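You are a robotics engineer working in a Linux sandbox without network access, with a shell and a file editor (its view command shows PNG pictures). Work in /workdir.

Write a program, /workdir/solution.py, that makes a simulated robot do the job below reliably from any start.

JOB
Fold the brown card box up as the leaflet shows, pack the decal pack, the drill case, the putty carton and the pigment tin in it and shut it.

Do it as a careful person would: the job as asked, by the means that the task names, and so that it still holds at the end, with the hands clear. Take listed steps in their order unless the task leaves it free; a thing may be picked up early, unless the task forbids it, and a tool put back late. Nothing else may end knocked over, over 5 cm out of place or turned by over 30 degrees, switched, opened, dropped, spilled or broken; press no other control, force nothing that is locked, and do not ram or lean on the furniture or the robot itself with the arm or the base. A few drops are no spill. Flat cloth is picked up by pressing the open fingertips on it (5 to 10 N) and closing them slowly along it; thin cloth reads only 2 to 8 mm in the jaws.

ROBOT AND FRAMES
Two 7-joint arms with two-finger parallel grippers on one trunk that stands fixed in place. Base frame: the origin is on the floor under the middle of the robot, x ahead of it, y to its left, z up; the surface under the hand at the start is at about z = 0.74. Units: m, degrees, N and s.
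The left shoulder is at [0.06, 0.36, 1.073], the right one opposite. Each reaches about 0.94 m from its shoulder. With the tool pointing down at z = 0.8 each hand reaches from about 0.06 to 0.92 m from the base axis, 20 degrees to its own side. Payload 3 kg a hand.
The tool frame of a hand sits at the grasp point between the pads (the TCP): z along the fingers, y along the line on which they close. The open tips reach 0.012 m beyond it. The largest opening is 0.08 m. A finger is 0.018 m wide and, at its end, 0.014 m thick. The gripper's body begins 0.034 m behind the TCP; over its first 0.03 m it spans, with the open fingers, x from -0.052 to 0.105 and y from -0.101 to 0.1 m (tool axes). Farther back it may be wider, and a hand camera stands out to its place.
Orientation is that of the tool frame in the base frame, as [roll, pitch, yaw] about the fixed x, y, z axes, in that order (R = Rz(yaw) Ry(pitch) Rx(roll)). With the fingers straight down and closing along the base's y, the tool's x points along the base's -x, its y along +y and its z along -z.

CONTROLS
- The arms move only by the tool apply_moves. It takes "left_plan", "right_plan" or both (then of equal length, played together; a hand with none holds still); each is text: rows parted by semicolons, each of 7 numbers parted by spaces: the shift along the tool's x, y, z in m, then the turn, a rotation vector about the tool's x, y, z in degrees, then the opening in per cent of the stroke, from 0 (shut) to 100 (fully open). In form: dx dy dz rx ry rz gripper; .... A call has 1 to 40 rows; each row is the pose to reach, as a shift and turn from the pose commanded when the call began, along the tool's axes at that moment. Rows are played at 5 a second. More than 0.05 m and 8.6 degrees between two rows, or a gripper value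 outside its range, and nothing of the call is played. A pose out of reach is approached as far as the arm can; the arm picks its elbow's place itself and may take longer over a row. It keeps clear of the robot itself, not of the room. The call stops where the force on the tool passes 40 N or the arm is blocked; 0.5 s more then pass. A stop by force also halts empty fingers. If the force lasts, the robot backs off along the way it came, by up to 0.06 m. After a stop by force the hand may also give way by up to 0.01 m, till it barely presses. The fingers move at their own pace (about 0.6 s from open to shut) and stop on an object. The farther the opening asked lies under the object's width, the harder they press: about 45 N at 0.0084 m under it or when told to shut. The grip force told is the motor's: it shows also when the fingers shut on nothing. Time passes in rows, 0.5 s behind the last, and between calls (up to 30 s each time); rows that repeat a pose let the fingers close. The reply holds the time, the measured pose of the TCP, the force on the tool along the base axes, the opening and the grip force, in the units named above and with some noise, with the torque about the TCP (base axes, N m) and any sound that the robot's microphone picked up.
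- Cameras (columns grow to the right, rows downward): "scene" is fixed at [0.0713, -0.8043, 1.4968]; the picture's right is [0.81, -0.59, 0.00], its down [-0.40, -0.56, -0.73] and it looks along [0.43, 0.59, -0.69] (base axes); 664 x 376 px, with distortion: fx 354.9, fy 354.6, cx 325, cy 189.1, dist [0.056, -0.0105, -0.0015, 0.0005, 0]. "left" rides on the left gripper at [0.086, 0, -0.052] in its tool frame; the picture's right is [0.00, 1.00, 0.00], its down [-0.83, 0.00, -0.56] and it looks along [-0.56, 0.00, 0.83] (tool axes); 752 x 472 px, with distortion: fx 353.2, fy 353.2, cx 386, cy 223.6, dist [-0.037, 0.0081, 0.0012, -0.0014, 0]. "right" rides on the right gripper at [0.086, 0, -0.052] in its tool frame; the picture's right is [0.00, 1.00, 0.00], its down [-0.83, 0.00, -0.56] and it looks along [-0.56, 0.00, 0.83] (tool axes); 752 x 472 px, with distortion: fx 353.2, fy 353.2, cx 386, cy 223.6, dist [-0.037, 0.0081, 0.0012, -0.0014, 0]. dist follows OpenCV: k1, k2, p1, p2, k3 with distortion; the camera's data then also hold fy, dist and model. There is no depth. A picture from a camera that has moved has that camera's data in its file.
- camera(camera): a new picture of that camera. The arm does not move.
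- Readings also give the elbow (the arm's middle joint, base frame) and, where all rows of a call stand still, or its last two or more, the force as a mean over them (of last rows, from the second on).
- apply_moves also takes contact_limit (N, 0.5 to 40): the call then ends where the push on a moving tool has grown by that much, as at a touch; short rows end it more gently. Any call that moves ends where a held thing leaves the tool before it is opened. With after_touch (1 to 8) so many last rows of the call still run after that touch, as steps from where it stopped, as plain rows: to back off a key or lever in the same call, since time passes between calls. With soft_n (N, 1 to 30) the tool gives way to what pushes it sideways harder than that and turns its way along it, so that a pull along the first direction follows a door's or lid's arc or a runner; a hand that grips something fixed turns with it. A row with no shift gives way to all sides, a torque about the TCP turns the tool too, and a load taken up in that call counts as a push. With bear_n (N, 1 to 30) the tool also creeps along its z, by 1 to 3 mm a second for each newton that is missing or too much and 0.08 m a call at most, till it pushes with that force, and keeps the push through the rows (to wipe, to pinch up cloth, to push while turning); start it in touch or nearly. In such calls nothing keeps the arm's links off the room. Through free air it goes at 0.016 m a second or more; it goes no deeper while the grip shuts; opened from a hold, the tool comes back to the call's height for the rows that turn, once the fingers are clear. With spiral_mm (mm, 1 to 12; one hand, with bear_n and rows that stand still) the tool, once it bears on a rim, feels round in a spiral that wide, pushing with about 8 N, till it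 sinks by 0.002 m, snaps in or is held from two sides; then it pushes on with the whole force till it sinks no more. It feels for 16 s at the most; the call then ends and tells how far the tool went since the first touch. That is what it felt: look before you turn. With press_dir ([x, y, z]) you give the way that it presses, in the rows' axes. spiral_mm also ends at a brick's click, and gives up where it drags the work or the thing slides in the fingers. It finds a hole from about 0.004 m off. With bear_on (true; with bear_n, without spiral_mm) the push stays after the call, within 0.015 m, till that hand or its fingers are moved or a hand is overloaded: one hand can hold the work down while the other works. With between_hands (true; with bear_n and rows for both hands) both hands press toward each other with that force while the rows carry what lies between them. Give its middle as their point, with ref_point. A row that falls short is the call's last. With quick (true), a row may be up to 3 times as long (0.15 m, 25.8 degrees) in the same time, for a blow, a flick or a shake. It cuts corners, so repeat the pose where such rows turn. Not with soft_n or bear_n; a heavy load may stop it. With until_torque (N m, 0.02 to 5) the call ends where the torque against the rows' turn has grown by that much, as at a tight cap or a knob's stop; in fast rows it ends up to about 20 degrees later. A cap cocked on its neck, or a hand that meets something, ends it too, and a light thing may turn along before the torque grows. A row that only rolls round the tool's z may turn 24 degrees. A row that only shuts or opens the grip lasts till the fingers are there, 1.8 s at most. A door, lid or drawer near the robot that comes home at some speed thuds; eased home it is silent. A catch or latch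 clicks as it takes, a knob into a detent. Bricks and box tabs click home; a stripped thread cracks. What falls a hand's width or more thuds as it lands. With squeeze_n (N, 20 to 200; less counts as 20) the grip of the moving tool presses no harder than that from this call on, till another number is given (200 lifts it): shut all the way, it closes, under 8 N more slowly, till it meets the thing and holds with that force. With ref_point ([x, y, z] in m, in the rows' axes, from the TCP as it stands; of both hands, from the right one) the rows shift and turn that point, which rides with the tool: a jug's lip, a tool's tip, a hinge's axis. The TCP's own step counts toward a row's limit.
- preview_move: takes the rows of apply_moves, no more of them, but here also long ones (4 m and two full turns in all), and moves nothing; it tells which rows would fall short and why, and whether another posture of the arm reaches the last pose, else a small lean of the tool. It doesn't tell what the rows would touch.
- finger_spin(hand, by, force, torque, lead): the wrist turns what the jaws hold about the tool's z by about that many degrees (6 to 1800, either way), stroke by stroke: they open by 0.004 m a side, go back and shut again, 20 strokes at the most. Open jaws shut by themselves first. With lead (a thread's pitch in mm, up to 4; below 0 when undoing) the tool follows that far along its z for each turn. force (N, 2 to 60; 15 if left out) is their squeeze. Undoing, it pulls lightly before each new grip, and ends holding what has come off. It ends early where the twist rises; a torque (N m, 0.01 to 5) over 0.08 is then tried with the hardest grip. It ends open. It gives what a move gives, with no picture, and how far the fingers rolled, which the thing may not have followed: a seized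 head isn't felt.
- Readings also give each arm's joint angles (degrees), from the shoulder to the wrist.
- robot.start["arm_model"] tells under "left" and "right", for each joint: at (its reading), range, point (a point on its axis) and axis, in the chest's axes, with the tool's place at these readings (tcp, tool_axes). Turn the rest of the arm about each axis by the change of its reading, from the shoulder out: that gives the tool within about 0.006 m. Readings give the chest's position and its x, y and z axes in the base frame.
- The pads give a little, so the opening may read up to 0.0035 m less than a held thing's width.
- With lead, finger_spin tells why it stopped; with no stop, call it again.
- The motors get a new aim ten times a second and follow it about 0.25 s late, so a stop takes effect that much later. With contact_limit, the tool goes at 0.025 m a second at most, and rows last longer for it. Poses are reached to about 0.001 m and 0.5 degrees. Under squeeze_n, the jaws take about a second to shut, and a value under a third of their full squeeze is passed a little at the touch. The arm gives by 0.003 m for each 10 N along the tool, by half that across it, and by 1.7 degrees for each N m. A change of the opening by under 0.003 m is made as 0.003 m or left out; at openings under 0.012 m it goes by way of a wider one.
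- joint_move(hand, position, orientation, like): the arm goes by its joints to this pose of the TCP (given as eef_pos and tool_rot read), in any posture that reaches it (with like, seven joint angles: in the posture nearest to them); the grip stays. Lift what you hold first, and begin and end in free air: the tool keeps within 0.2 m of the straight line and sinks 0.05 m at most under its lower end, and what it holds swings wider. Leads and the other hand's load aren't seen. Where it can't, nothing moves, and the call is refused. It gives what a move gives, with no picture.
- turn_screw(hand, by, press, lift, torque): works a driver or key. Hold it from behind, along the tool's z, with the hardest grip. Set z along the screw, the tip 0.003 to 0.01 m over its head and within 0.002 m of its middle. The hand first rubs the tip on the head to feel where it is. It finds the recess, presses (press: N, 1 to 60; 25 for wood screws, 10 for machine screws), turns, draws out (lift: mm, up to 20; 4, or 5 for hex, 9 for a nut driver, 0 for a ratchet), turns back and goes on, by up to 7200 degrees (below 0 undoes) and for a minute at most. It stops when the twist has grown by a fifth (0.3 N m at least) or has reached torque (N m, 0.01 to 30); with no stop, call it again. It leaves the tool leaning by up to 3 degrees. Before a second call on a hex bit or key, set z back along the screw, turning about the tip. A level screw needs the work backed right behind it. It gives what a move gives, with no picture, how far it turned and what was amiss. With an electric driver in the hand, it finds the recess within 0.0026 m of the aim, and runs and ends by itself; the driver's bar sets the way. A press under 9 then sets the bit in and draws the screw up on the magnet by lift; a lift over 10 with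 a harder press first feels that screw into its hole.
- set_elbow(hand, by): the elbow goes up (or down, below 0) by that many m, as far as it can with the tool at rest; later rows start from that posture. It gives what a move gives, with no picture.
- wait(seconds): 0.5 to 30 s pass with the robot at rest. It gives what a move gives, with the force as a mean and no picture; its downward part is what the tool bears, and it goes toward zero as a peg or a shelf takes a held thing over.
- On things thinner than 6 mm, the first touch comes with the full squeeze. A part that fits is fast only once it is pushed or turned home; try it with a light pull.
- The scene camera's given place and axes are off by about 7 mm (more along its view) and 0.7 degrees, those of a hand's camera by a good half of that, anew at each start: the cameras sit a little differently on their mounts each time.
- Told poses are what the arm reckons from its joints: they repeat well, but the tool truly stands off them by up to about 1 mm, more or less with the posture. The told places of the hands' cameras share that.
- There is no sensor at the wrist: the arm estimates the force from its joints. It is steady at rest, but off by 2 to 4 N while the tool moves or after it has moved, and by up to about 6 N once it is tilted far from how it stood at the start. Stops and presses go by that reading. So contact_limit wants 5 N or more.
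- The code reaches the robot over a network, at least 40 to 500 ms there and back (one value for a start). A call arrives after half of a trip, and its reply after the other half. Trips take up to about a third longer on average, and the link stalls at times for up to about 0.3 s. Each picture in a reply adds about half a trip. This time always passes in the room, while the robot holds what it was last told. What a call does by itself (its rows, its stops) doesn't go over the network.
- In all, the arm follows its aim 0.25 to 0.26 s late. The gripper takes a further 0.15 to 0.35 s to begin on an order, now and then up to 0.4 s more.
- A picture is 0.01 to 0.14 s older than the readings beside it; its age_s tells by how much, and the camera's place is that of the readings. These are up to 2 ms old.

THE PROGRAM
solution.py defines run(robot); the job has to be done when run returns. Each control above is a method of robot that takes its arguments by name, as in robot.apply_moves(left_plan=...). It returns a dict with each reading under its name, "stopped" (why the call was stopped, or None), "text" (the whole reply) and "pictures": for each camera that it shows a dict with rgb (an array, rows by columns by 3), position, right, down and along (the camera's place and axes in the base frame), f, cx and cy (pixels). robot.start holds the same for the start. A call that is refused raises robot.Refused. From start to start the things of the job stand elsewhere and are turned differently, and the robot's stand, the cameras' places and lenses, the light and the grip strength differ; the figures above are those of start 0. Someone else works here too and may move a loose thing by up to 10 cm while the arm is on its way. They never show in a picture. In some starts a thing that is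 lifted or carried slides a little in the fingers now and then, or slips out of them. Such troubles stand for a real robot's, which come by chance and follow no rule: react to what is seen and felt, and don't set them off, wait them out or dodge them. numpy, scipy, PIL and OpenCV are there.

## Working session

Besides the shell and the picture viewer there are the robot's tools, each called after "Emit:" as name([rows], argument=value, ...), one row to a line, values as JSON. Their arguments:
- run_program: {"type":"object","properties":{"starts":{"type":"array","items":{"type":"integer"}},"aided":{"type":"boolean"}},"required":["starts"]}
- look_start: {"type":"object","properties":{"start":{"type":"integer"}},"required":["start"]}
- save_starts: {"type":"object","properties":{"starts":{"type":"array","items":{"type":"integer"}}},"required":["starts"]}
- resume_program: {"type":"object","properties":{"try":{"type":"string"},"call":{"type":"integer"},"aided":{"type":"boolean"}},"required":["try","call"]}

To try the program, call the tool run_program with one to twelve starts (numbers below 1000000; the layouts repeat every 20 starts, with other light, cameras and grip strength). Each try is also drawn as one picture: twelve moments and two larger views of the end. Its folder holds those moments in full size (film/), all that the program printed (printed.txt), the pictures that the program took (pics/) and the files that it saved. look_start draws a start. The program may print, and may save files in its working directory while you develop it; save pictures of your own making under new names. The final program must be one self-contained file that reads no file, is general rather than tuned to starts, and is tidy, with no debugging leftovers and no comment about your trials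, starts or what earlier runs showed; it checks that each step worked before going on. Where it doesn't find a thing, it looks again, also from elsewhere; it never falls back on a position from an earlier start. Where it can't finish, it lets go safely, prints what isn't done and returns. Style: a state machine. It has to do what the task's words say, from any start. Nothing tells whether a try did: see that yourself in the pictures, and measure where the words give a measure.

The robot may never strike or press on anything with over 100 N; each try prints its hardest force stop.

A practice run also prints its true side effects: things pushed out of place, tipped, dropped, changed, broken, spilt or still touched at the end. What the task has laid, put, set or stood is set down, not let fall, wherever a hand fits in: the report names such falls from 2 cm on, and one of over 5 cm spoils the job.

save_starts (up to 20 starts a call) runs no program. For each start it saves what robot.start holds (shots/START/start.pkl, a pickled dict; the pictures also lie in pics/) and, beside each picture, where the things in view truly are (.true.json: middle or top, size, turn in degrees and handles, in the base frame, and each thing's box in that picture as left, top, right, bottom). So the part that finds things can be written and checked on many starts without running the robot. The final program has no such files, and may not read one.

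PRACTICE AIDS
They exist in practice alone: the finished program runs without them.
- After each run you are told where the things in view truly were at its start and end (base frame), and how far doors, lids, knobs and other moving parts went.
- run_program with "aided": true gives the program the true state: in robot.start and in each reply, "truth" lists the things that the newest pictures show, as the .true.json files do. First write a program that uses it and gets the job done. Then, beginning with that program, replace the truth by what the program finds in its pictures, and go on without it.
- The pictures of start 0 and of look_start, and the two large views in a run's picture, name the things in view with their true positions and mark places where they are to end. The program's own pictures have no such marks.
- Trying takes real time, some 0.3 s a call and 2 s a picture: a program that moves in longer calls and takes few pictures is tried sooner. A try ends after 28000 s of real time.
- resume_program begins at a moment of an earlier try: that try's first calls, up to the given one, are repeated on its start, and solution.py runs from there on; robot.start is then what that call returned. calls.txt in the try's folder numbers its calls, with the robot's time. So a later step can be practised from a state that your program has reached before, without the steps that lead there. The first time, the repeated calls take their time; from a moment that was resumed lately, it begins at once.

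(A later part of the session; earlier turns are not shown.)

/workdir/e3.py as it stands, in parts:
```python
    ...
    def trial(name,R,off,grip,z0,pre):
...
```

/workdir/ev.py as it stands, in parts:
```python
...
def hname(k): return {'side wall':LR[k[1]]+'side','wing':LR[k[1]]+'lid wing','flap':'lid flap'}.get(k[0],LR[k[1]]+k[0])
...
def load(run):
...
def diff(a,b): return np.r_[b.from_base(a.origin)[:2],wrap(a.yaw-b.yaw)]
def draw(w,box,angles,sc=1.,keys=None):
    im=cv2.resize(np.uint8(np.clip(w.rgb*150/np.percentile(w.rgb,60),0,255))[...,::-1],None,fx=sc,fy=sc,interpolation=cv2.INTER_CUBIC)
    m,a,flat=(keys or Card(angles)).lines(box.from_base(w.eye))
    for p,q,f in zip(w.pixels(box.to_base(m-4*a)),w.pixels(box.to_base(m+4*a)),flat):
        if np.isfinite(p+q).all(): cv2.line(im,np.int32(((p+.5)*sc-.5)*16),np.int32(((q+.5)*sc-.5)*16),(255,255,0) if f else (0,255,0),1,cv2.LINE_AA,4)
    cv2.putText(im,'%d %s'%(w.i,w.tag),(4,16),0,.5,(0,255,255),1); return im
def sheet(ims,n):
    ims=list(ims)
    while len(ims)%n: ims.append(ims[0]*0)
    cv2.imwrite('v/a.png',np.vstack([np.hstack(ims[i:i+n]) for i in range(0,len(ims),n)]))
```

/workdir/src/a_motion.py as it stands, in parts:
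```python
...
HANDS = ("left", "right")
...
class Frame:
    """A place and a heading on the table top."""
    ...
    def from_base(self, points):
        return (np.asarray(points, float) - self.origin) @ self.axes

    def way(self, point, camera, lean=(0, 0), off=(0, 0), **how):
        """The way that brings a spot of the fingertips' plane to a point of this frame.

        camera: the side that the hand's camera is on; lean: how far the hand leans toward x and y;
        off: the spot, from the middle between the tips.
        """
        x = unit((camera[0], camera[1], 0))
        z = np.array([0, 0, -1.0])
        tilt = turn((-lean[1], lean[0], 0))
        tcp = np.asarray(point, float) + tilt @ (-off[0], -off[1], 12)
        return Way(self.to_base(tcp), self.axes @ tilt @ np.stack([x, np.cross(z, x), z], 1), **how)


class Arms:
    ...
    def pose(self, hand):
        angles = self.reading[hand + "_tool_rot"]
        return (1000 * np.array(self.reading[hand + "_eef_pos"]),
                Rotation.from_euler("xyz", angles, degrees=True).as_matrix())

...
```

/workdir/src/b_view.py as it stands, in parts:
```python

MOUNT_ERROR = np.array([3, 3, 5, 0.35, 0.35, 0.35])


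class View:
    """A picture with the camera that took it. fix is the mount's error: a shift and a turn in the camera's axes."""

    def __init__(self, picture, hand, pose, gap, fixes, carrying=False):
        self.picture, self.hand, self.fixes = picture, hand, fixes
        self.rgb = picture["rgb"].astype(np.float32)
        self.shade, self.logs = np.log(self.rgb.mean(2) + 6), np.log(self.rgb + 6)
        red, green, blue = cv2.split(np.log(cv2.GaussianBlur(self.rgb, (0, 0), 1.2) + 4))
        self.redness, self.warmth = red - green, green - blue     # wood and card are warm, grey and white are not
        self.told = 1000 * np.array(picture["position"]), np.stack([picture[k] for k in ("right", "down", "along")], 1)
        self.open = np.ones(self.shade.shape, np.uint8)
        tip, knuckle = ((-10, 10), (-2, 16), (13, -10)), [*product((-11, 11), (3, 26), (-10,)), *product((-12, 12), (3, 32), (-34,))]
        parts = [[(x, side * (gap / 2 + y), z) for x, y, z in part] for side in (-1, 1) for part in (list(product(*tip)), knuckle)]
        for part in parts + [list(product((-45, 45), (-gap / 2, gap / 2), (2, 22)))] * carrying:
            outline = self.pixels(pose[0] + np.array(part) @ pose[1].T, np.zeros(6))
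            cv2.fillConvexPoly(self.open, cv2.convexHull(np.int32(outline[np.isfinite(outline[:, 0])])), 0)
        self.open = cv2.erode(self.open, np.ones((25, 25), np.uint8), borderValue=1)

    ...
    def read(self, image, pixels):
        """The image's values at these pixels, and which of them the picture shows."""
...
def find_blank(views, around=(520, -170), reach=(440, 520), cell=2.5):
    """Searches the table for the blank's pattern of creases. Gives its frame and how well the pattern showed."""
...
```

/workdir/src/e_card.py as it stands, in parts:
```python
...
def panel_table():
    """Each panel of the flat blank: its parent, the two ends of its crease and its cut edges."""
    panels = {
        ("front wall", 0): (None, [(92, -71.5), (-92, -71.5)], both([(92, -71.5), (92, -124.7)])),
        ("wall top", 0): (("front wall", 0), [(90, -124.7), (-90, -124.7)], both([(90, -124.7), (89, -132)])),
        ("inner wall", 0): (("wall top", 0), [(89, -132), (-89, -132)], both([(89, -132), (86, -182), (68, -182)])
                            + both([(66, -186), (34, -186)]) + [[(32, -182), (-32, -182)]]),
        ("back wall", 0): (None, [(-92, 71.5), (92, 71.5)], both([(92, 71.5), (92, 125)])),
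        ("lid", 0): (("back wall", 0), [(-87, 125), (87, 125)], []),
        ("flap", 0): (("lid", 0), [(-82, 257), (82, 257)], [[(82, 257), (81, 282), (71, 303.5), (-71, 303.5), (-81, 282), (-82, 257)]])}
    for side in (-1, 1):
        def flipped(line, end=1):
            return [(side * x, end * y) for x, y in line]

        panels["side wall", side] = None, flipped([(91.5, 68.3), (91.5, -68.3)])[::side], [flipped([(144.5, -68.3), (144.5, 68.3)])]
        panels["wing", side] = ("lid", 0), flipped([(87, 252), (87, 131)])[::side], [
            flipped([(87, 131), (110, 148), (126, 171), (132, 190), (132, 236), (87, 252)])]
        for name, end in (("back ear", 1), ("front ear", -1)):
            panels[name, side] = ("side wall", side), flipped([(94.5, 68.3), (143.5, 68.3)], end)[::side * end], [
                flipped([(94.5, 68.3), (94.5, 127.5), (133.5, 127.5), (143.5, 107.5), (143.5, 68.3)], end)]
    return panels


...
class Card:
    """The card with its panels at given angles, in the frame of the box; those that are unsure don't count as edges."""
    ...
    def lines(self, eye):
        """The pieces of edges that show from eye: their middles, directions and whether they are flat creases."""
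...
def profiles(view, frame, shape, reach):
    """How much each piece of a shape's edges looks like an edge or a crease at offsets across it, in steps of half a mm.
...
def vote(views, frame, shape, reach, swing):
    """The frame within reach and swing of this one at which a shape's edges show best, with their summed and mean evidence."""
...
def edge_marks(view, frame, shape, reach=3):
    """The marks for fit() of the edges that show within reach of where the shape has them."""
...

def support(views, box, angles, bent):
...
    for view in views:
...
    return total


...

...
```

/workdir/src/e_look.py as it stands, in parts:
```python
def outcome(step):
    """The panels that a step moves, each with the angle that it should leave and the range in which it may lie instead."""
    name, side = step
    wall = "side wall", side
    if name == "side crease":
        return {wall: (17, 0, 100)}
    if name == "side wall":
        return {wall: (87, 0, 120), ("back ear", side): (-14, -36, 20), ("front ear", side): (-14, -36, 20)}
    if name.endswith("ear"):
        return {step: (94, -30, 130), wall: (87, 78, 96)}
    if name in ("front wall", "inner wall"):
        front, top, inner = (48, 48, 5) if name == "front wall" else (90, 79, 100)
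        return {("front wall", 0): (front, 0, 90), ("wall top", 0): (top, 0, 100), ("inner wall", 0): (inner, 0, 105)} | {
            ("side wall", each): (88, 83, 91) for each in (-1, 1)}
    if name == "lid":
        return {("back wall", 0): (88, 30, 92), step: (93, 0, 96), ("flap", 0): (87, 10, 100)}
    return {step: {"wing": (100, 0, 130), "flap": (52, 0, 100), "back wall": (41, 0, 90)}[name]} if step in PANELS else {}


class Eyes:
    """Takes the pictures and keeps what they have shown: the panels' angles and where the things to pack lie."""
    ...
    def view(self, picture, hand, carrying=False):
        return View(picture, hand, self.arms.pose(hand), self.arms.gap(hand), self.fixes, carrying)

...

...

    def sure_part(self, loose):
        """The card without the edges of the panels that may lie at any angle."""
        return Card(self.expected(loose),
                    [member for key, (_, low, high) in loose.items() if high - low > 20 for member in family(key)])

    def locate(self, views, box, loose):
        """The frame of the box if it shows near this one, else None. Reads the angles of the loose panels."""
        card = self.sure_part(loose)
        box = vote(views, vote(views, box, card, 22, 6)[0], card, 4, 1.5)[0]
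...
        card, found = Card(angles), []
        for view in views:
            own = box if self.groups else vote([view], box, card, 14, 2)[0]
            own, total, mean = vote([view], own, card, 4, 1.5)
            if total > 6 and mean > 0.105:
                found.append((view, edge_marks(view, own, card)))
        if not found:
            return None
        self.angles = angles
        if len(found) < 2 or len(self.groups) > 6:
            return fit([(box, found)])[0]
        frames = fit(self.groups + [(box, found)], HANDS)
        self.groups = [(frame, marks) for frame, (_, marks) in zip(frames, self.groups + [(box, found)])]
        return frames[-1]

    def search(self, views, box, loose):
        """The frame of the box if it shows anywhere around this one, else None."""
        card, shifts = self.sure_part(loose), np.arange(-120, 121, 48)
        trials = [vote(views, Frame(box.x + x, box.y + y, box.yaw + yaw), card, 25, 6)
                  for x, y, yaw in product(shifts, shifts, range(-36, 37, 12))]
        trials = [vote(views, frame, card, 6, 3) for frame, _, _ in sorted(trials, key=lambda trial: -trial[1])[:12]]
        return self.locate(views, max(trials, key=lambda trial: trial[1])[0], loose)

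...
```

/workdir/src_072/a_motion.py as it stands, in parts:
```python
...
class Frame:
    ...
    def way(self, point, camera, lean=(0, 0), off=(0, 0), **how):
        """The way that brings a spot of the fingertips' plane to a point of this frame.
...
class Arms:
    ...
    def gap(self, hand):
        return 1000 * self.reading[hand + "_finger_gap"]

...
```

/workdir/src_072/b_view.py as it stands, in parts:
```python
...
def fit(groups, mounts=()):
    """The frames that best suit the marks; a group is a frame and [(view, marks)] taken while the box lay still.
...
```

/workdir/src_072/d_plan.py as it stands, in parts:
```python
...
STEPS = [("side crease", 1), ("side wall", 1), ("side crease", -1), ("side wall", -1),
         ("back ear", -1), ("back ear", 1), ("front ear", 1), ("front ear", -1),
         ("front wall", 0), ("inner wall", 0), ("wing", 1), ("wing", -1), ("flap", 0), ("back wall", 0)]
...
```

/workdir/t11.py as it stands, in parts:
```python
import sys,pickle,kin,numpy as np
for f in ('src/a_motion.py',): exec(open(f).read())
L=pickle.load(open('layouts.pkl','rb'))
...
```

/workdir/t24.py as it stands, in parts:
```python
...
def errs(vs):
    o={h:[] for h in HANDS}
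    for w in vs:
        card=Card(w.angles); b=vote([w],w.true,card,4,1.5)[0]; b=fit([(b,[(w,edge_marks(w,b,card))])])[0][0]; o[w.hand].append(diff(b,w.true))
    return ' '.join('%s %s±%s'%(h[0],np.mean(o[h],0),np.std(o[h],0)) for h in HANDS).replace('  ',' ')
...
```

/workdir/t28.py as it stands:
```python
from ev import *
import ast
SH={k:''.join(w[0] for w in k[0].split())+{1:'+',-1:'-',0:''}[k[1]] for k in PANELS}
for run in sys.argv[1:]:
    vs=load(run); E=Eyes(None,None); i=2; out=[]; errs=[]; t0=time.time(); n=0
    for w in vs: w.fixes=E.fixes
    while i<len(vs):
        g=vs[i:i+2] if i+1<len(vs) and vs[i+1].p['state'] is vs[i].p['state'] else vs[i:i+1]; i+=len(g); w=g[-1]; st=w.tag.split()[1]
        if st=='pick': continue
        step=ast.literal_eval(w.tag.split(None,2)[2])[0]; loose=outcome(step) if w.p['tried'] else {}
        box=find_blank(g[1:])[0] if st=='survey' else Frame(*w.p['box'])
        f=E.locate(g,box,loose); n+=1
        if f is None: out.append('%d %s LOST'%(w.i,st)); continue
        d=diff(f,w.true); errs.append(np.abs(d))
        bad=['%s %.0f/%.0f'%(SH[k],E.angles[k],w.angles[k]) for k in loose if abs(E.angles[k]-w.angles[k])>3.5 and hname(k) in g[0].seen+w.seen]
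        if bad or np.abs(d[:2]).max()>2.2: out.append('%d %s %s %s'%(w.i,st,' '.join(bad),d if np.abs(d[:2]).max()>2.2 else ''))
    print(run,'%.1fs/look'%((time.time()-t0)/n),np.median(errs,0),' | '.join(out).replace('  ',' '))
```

View /workdir/v/a.png

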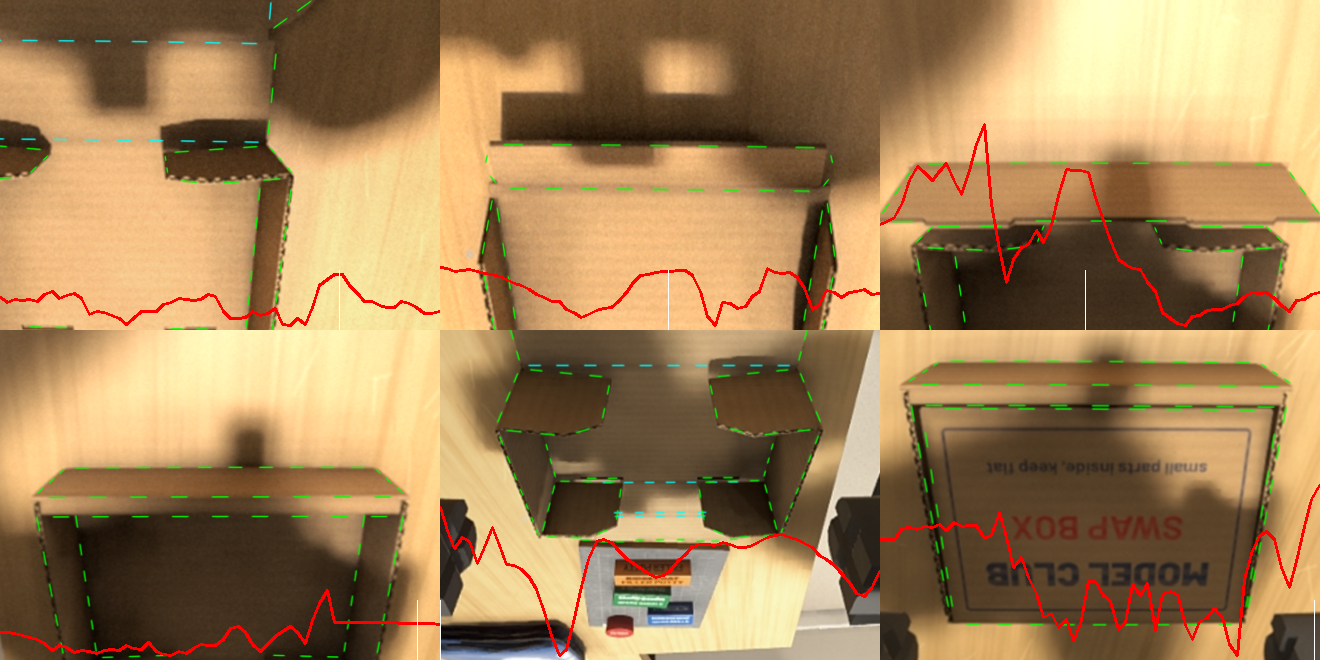

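```bash
cd /workdir; python - <<'E'
s=open('src/e_card.py').read()
a=s.index("def support(")
s=s[:a]+'''def support(views, box, angles, bent):
    """How well the pictures bear out the card with its panels at these angles. Edges that fall together count once."""
    card, total = Card(angles, bent=bent), 0
    for view in views:
        _, pixels, across, evidence = profiles(view, box, card, 1)
        normals, apart = across / (across ** 2).sum(1, keepdims=True), pixels[None] - pixels[:, None]
        beside, along = (np.abs((apart * way[:, None]).sum(2)) for way in (normals, normals[:, ::-1] * (1, -1)))
        shared = np.clip(2 - beside / 2, 0, 1) * np.clip(1 - along / 19, 0, 1) * (np.abs(normals @ across.T) > 0.9)
        total += np.sum((evidence.mean(1) - 0.07) / np.maximum(shared.sum(1) - 0.2, 1))
    return total


def read_angles(views, box, angles, loose):
    """The angles that the pictures bear out best, the loose panels being tried one after the other, and their support."""
    def score(trial):
        return support(views, box, trial, loose) - sum(0.3 * min(abs(trial[key] - loose[key][0]) / 25, 1) for key in loose)

    for key, (_, low, high) in loose.items():
        angles = max((angles | {key: angle} for angle in np.r_[angles[key], np.arange(low, high + 1, 3)]), key=score)
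        angles = max((angles | {key: angles[key] + change} for change in (0, -1, 1, -2, 2)), key=score)
    return angles, score(angles)
'''
open('src/e_card.py','w').write(s)
s=open('src/e_look.py').read()
a=s.index("        ranges = {key"); b=s.index("        card, found = Card(angles)")
s=s[:a]+'''        guesses = [read_angles(views, box, start, loose) for start in (self.expected(loose), self.angles)]
        angles = read_angles(views, box, max(guesses, key=lambda guess: guess[1])[0], loose)[0]
'''+s[b:]
s=s.replace('''    def sure_part(self, loose):''','''    def expected(self, loose):
        return self.angles | {key: limits[0] for key, limits in loose.items()}

    def sure_part(self, loose):''').replace("Card(self.angles | {key: limits[0] for key, limits in loose.items()},","Card(self.expected(loose),")
open('src/e_look.py','w').write(s)
E
(python t28.py 072_start20 072_start23 072_start29 070_start33 > v/o1.txt 2>&1 &  python t28.py 072_start31 072_start38 072_start39 070_start21 > v/o2.txt 2>&1; wait); cat v/o1.txt v/o2.txt | cut -c1-420
```

```text
072_start20 1.3s/look [0.9 0.8 0.1] 3 survey [ 1.  2.9 -0.4] | 32 fold wt 87/79 | 49 fold f 57/52 [-2.1 2.5 -0.3] | 55 put [-2.8 -1.3 -0.6] | 58 put [ 0.4 -2.8 0.4] | 59 put LOST | 61 put [-2.3 0.2 -0.3] | 68 find_box [2.4 0.9 0.2]
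072_start23 1.2s/look [0.4 0.6 0.2] 3 survey [-3. -2.5 -0.5] | 28 fold wt 51/47 iw 1/6 | 29 fold wt 74/79 iw 85/100 | 32 find_box w+ 11/15 
072_start29 2.6s/look [1.2 0.7 0.3] 3 survey [ 5.3 -1.3 0.3] | 10 fold fe+ -14/-18 | 24 fold fe- 90/94 | 26 find_box fw 7/0 | 29 find_box fw 8/0 wt 69/-0 | 32 find_box fw 8/0 | 35 find_box fw 8/0 | 38 find_box fw 12/0 | 41 find_box fw 9/0 
070_start33 1.5s/look [0.3 0.3 0.1] 7 fold sw+ 100/-0 be+ -9/27 fe+ -6/-0 | 8 fold LOST | 10 fold fe+ -16/-24 | 14 fold sw- 13/1 be- -14/6 fe- -12/1 | 21 fold fe+ 89/94 | 23 fold wt 49/43 iw 0/6 | 28 fold f 45/52 | 34 put [-2.8 -0.8 -0.5] | 47 find_box f 103/86 
072_start31 1.3s/look [0.5 0.7 0.1] 3 survey [ 3.2 -0.5 -0.2] | 5 find_box [-1.1 -5.8 -0. ] | 8 find_box sw- 94/18 [-1.6 -5.5 -0. ] | 9 hold [1.8 2.8 0.3] | 10 fold [1.6 3.3 0.2] | 28 fold wt 52/48 iw 0/4 | 29 fold wt 87/79 | 33 fold f 45/50 | 51 put [-2.2 1.4 0.2]
072_start38 2.2s/look [2.3 1.  0.1] 3 survey [-3.3 2.6 -0.5] | 8 find_box [-2.4 0.8 -0.1] | 10 fold [-2.2 1.  0.1] | 12 find_box [-2.6 1.4 -0. ] | 14 find_box [-2.9 0.8 0. ] | 15 hold [-2.6 1. -0. ] | 17 find_box [-2.5 0.7 0.2] | 18 hold [-2.6 0.8 0.1] | 19 fold fe- -17/-10 [-2.6 1.4 0.1] | 20 fold [-2.6 1.8 0. ] | 21 fold [-2.2 0.9 -0.1] | 23 hold [-2.3 1.2 0.1] | 34 find_box fw 18/1 wt 44/1 [-3.1 1.2 -0.2] | 35 hol
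072_start39 1.4s/look [0.3 0.3 0.1] 3 survey [-3.1 3.6 -0.6] | 25 fold fe+ 90/95 | 26 fold fe- 90/94 | 31 fold wt 58/80 | 35 fold [-0.8 -2.6 -0.1]
070_start21 1.5s/look [0.7 0.4 0.3] 3 survey [ 2.8 1.4 -0.5] | 7 fold be+ -5/0 | 8 fold sw+ 101/0 be+ -9/26 fe+ 4/0 | 9 fold sw+ 31/5 be+ -16/32 fe+ -12/-0 | 10 fold LOST | 11 fold fe+ 22/-25 | 16 fold sw- 100/1 be- -10/32 | 17 fold sw- 98/2 be- -7/33 fe- -11/1 | 18 fold sw- 98/6 be- -5/34 fe- -11/1 | 19 fold fe- -17/-9 | 28 fold fe+ 90/94 | 36 find_box LOST | 38 fold wt 54/48 iw -3/5 | 42 fold iw 85/100 | 43 grip [-
```

```bash
cd /workdir; cat > t30.py <<'E'
from ev import *
np.set_printoptions(precision=2); R={}
for run in sys.argv[1:]:
    for w in load(run)[4:]:
        if 'brown card box' not in w.seen or w.told[0][2]>1100 or 'pick' in w.tag or w.angles['back wall',0]>20: continue
        card=Card(w.angles); b=vote([w],w.true,card,4,1.5)[0]; m,px,ac,e=profiles(w,b,card,8); M,_,flat=card.lines(b.from_base(w.eye))
        for p,v in zip(m,e):
            f=flat[np.abs(M-p).sum(1).argmin()]; k='flat crease' if f else 'low' if p[2]<7 else 'raised'
            R.setdefault(k,[]).append([v[14:19].mean(),v[12:21].max(),v[:5].mean(),v[:9].max()])
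for k,v in R.items():
    v=np.array(v); print(k,len(v),*[np.percentile(v[:,i],[10,50,90]) for i in range(4)])
E
python t30.py 072_start20 072_start31 072_start39
```

```text
low 6674 [0.01 0.16 0.24] [0.05 0.18 0.25] [-0.13 -0.03  0.07] [-0.03  0.06  0.19]
flat crease 5865 [-0.1   0.24  0.29] [0.13 0.26 0.32] [-0.27 -0.21  0.23] [-0.22 -0.08  0.33]
raised 3268 [0.07 0.18 0.25] [0.12 0.21 0.27] [-0.18 -0.05  0.07] [-0.04  0.09  0.19]
```

```bash
cd /workdir; python - <<'E'
s=open('src/e_look.py').read()
s=s.replace("own = box if self.groups else vote([view], box, card, 14, 2)[0]","own = box if len(self.groups) > 1 else vote([view], box, card, 14, 2)[0]")
a=s.index("        frames = fit(self.groups"); b=s.index("    def search(")
s=s[:a]+'''        if len(self.groups) == 1 and not loose and self.groups[0][0].near(box, 12):
            found += self.groups.pop()[1]
        groups = self.groups + [(box, found)]
        self.groups = [(frame, marks) for frame, (_, marks) in zip(fit(groups, HANDS), groups)]
        return self.groups[-1][0]

'''+s[b:]
open('src/e_look.py','w').write(s)
s=open('src/a_motion.py').read()
s=s.replace('''    def way(self, point, camera''','''    def near(self, other, distance):
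        return np.linalg.norm(self.origin - other.origin) < distance

    def way(self, point, camera''')
open('src/a_motion.py','w').write(s)
s=open('src/e_card.py').read().replace("evidence.mean(1) - 0.07","evidence.mean(1) - 0.05")
open('src/e_card.py','w').write(s)
E
cat > t31.py <<'E'
from ev import *
import ast
LIM={'side crease':8,'side wall':79,'front wall':25,'inner wall':84,'back wall':25,'flap':30,'lid':85}
def key(step): return {'side crease':('side wall',step[1]),'inner wall':('front wall',0)}.get(step[0],step)
for run in sys.argv[1:]:
    vs=load(run); E=Eyes(None,None); i=2; out=[]; errs=[]; n=0; prev=None
    for w in vs: w.fixes=E.fixes
    while i<len(vs):
        g=vs[i:i+2] if i+1<len(vs) and vs[i+1].p['state'] is vs[i].p['state'] else vs[i:i+1]; i+=len(g); w=g[-1]; st=w.tag.split()[1]
        if st=='pick': continue
        step=ast.literal_eval(w.tag.split(None,2)[2])[0]; loose=outcome(step) if w.p['tried'] else {}
        box=find_blank(g[1:])[0] if st=='survey' else Frame(*w.p['box'])
        def judge(g,A,what):
            k=key(step); lim=LIM.get(step[0],72); t=g[-1].angles[k]
            if (A[k]>lim)!=(t>lim) or step[0]=='side crease' and abs(A[k]-t)>3: out.append('%d %s %s %.0f/%.0f'%(g[-1].i,what,step,A[k],t))
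        if loose and prev and not prev[2] and len(prev[0])==len(g) and prev[0][-1].hand==w.hand:
            F=Eyes(None,None); F.angles=dict(E.angles); F.groups=[0]*9; n+=1
            if F.locate(prev[0],prev[1],loose): judge(prev[0],F.angles,'PRE')
        f=E.locate(g,box,loose)
        if f is None: out.append('%d %s LOST'%(w.i,st)); continue
        prev=(g,f,False)
        if st!='survey': errs.append(diff(f,w.true))
        if loose: judge(g,E.angles,st)
    print(run,n,errs[0],np.median(errs,0),np.abs(errs).max(0),' | '.join(out).replace('  ',' '))
E
(python t31.py 072_start20 072_start23 072_start29 071_start21 071_start33 > v/o1.txt 2>&1 &  python t31.py 072_start31 072_start38 072_start39 071_start20 071_start23 > v/o2.txt 2>&1; wait); cat v/o1.txt v/o2.txt | cut -c1-420
```

```text
072_start20 11 [-0.7 -0.5  0. ] [-0.1 -0.3  0.2] [2.4 2.2 1.3] 45 PRE ('wing', 1) 110/1 | 59 put LOST
072_start23 11 [ 0.5 -1.1  0.1] [-0.3  0.5 -0.2] [0.8 1.9 0.5] 27 PRE ('front wall', 0) 48/0
072_start29 6 [ 1.  -0.7  0.1] [ 1.4 -0.3  0.2] [1.9 1.2 0.5] 
071_start21 2 [ 0.1 -1.  -0.1] [ 0.2 -1.1 -0. ] [0.6 1.6 0.2] 
071_start33 2 [-0.4 -1.3  0.2] [-0.5 -0.9  0.2] [1.  1.3 0.3] 
072_start31 11 [-0.1  0.1 -0.2] [-0.4  0.7 -0.2] [3.6 1.4 0.7] 16 PRE ('side wall', 1) 101/14 | 27 PRE ('front wall', 0) 49/0
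072_start38 11 [-1.2  1.2 -0.1] [-1.   1.7 -0. ] [1.6 3.  0.3] 40 find_box LOST
072_start39 11 [-0.8 -0.3 -0.2] [-0.8  0.4 -0.3] [1.9 1.3 0.6] 29 PRE ('front wall', 0) 33/0
071_start20 4 [-0.4 -0.3  0. ] [-0.4 -0.3  0.2] [0.7 0.6 0.4] 6 hold LOST | 9 hold LOST
071_start23 2 [ 0.8 -1.2  0. ] [ 0.9 -1.2  0. ] [1.5 2.  0.2] 
```

```bash
cd /workdir; cat > t29.py <<'E'
from ev import *
ims=[]
for run,i,key,rg in (('072_start20',45,('wing',1),(0,130)),('072_start31',16,('side wall',1),(0,120)),('072_start20',59,('back wall',0),(0,90)),('072_start38',40,('front wall',0),(0,90)),('071_start20',6,('side wall',1),(0,90)),('072_start31',27,('front wall',0),(0,90))):
    w=load(run)[i]; b,t,m=vote([w],w.true,Card(w.angles),4,1.5); im=draw(w,b,w.angles,.6); print('%.1f %.2f'%(t,m),diff(Frame(*w.p['box']),w.true),end='; ')
    tr=np.linspace(*rg,60); s=np.array([support([w],b,w.angles|{key:a},[key]) for a in tr])
    cv2.polylines(im,[np.int32(np.c_[np.linspace(0,439,60),280-(s-s.min())*25])],0,(0,0,255),2); x=int((w.angles[key]-rg[0])/(rg[1]-rg[0])*439); cv2.line(im,(x,230),(x,280),(255,255,255)); ims.append(im)
sheet(ims,3)
E
python t29.py
```

```text
21.1 0.17 [ 0.  -1.   0.1]; 22.2 0.16 [-0.  0.  0.]; 14.2 0.15 [0. 0. 0.]; 24.1 0.17 [  1.3 -29.    0.1]; 14.8 0.09 [-1.8  1.  -0.1]; 23.5 0.15 [-0.3  0.  -0.1]; 
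```

View /workdir/v/a.png

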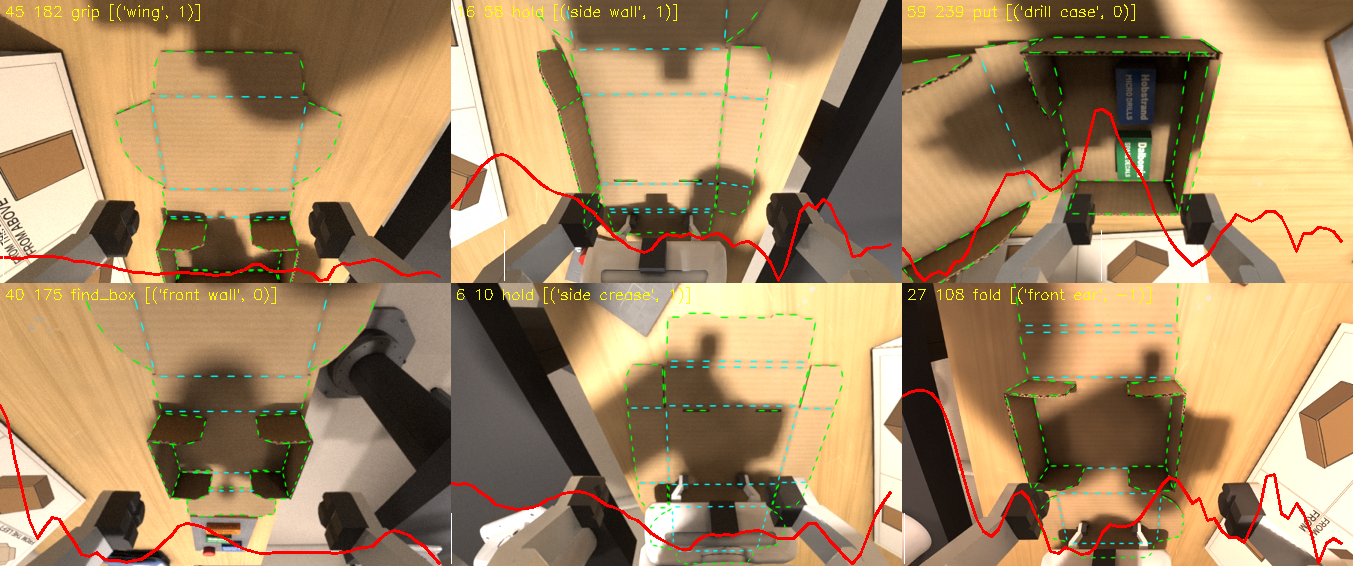

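```bash
cd /workdir; python - <<'E'
s=open('src/b_view.py').read()
a=s.index("        tip, knuckle ="); b=s.index("        self.open = cv2.erode")
s=s[:a]+'''        for each, ((point, axes), gap) in grippers.items():
            parts = [[(x, side * (gap / 2 + y), z) for x, y, z in part] for side in (-1, 1) for part in FINGER]
            parts += BODY if each != hand else [list(product((-45, 45), (-gap / 2, gap / 2), (2, 22)))] * carrying
            for part in parts:
                outline = self.pixels(point + np.array(part) @ axes.T, np.zeros(6))
                outline = np.int32(outline[np.isfinite(outline[:, 0])])
                if len(outline):
                    cv2.fillConvexPoly(self.open, cv2.convexHull(outline), 0)
'''+s[b:]
s=s.replace("hand, pose, gap, fixes, carrying=False","hand, grippers, fixes, carrying=False")
s=s.replace('''MOUNT_ERROR = np.array([3, 3, 5, 0.35, 0.35, 0.35])
''','''MOUNT_ERROR = np.array([3, 3, 5, 0.35, 0.35, 0.35])
# The corners of what a gripper hides, in its own axes: a finger's tip and knuckle, and the body.
FINGER = [list(product((-10, 10), (-2, 16), (13, -10))), [*product((-11, 11), (3, 26), (-10,)), *product((-12, 12), (3, 32), (-34,))]]
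BODY = [list(product((-22, 22), (-98, 98), (-34, -110))), list(product((-50, 105), (-35, 35), (-45, -230)))]
''')
open('src/b_view.py','w').write(s)
s=open('src/e_look.py').read()
s=s.replace("        return View(picture, hand, self.arms.pose(hand), self.arms.gap(hand), self.fixes, carrying)","        return View(picture, hand, {each: (self.arms.pose(each), self.arms.gap(each)) for each in HANDS}, self.fixes, carrying)")
open('src/e_look.py','w').write(s)
s=open('src/e_card.py').read().replace("        _, pixels, across, evidence = profiles(view, box, card, 1)","        middles, pixels, across, evidence = profiles(view, box, card, 1)").replace("evidence.mean(1) - 0.05","evidence.mean(1) - np.interp(middles[:, 2], (5, 20), (0.03, 0.09))")
open('src/e_card.py','w').write(s)
s=open('ev.py').read()
a=s.index("        pose=("); b=s.index("w.i=i")
s=s[:a]+"""        G={k:((1000*np.array(st[k+'_eef_pos']),Rotation.from_euler('xyz',st[k+'_tool_rot'],degrees=True).as_matrix()),1000*st[k+'_finger_gap']) for k in HANDS}
        w=View(p,h,G,fixes,'put' in p['tag'] and not p['tried']); """+s[b:]
open('ev.py','w').write(s)
E
(python t31.py 072_start20 072_start23 072_start29 070_start33 > v/o1.txt 2>&1 &  python t31.py 072_start31 072_start38 072_start39 071_start20 070_start21 > v/o2.txt 2>&1; wait); cat v/o1.txt v/o2.txt | cut -c1-420
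```

```text
072_start20 11 [-0.7 -0.5  0. ] [-0.1 -0.2  0.2] [3.  1.5 0.6] 49 fold ('flap', 0) 5/52 | 59 put LOST | 65 put LOST
072_start23 11 [ 0.5 -1.1  0.1] [-0.1  0.3 -0.1] [0.7 1.9 0.5] 
072_start29 6 [ 1.  -0.7  0.1] [1.4 0.2 0.1] [1.9 1.3 0.5] 
070_start33 15 [-0.5 -1.1  0.2] [-0.2 -1.   0.1] [1.3 1.9 0.5] 8 fold LOST | 28 fold ('flap', 0) -3/52
072_start31 11 [-0.1  0.1 -0.2] [-0.4  0.6 -0.2] [5.1 1.9 2.3] 15 find_box ('side crease', 1) 11/15 | 33 fold ('flap', 0) 3/50
072_start38 11 [-1.2  1.2 -0.1] [-1.   1.6 -0. ] [1.6 3.  0.3] 40 find_box LOST
072_start39 11 [-0.8 -0.3 -0.2] [-0.9  0.3 -0.3] [2.  2.  0.7] 
071_start20 2 [-0.4 -0.3  0. ] [-0.3 -0.1  0.2] [0.7 0.7 0.3] 
070_start21 19 [-0.  -0.  -0.1] [ 0.  -0.3 -0.1] [2.3 1.4 0.8] 10 fold LOST
```

```bash
cd /workdir; python - <<'E'
s=open('src/e_card.py').read()
s=s.replace("        total += np.sum((evidence.mean(1) - np.interp(middles[:, 2], (5, 20), (0.03, 0.09))) / np.maximum(shared.sum(1) - 0.2, 1))",
"""        raised = np.interp(middles[:, 2], (5, 20), (0, 1))      # a raised edge stands out; a flat one may be a mere shadow
        gains = np.minimum(evidence.mean(1), 0.11 + 0.14 * raised) - 0.03 - 0.06 * raised
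        total += np.sum(gains / np.maximum(shared.sum(1) - 0.2, 1))""")
open('src/e_card.py','w').write(s)
E
cat > t32.py <<'E'
from ev import *
nom={k:v[0] for st in STEPS for k,v in outcome(st).items()}
for run in sys.argv[1:]:
    o=[]
    for w in load(run):
        if 'put' not in w.tag: continue
        card=Card(nom); b=vote([w],Frame(*w.p['box']),card,22,6)[0]; b,t,m=vote([w],b,card,4,1.5); b=fit([(b,[(w,edge_marks(w,b,card))])])[0]
        o.append('%d %.2f %s'%(w.i,m,diff(b,w.true)))
    print(run,' | '.join(o).replace('  ',' '))
print({hname(k):(nom[k],w.angles[k]) for k in nom if abs(nom[k]-w.angles[k])>1})
E
(python t31.py 072_start20 072_start23 070_start33 > v/o1.txt 2>&1 &  (python t31.py 072_start31 072_start39;  python t32.py 072_start20 072_start31 070_start33) > v/o2.txt 2>&1; wait); cat v/o1.txt v/o2.txt | cut -c1-420
```

```text
072_start20 11 [-0.7 -0.5  0. ] [-0.1 -0.3  0.2] [3.  2.2 1.6] 
072_start23 11 [ 0.5 -1.1  0.1] [-0.2  0.4 -0.2] [0.8 2.  0.5] 
070_start33 15 [-0.5 -1.1  0.2] [-0.2 -1.   0.1] [1.2 1.9 0.5] 8 fold LOST
072_start31 11 [-0.1  0.1 -0.2] [-0.3  0.7 -0.2] [2.9 1.5 1.1] 16 PRE ('side wall', 1) 99/14
072_start39 11 [-0.8 -0.3 -0.2] [-0.8  0.4 -0.3] [2.  1.8 0.6] 
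Traceback (most recent call last):
  File "/workdir/t32.py", line 7, in <module>
    card=Card(nom); b=vote([w],Frame(*w.p['box']),card,22,6)[0]; b,t,m=vote([w],b,card,4,1.5); b=fit([(b,[(w,edge_marks(w,b,card))])])[0]
  File "<string>", line 62, in __init__
KeyError: ('lid', 0)
```

```bash
cd /workdir; grep -E 'handle|slid|untwist' runs/072_start20/log.txt | cut -c1-130 | head; grep -h -B1 -E ' held ' runs/072_start{20,31,39}/log.txt | grep over | cut -c1-110 | head -4; python - <<'E'
import pickle
v=pickle.load(open('runs/072_start20/views.pkl','rb')); t=v[0]['all']['box leaflet']; print({k:t[k] for k in t if k not in('box','name')})
E
```

```text
#34 60s handle l[93 0 27] g3 F[0 -1 0] r[-154 318 231] g80 F[1 -1 -1] S+=90 | box [1.3 0.3 0. ] 
#35 63s slid l[93 1 28] g3 F[0 -1 1]
#73 135s handle l[-79 -351 230] g80 F[-1 0 1] r[-91 0 28] g3 F[0 0 0] S-=90 | box [0.3 -2. 0. ] 
#74 138s slid r[-91 -1 28] g3 F[2 -1 0]
#103 199s handle l[27 -290 230] g80 F[0 -1 1] r[-92 1 28] g3 F[0 0 0] S-=90
#104 201s slid r[-91 1 28] g3 F[-1 0 0]
untwist right [  70    8  -84  145    2   30 -112] [  -7    0   -8  145  -13   31 -101]
untwist right [  75   35  -86  143   44   40 -142] [   4    0  -20  145  -14   31 -100]
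untwist right [ 61  47 -89  68  39 137 -16] [ -3  18  18  72   3 123  17]
#27 44s over l[19 -24 34] g80 F[13 -9 21] S+=146 eb+=-20 ef+=-20
#61 102s over r[-21 24 33] g80 F[-7 2 20] S-=145 eb-=-15 ef-=-15
#29 54s over r[-19 25 33] g80 F[-4 3 21] S-=145 eb-=-18 ef-=-17
#63 121s over r[19 24 32] g80 F[13 3 21] S+=146 eb+=-19 ef+=-19
{'centre': [0.741, -0.312, 0.873], 'size': [0.42, 0.193, 0.265], 'yaw': -81.0, 'tilt': 0, 'foot_top_z': [0.74, 1.005]}
```

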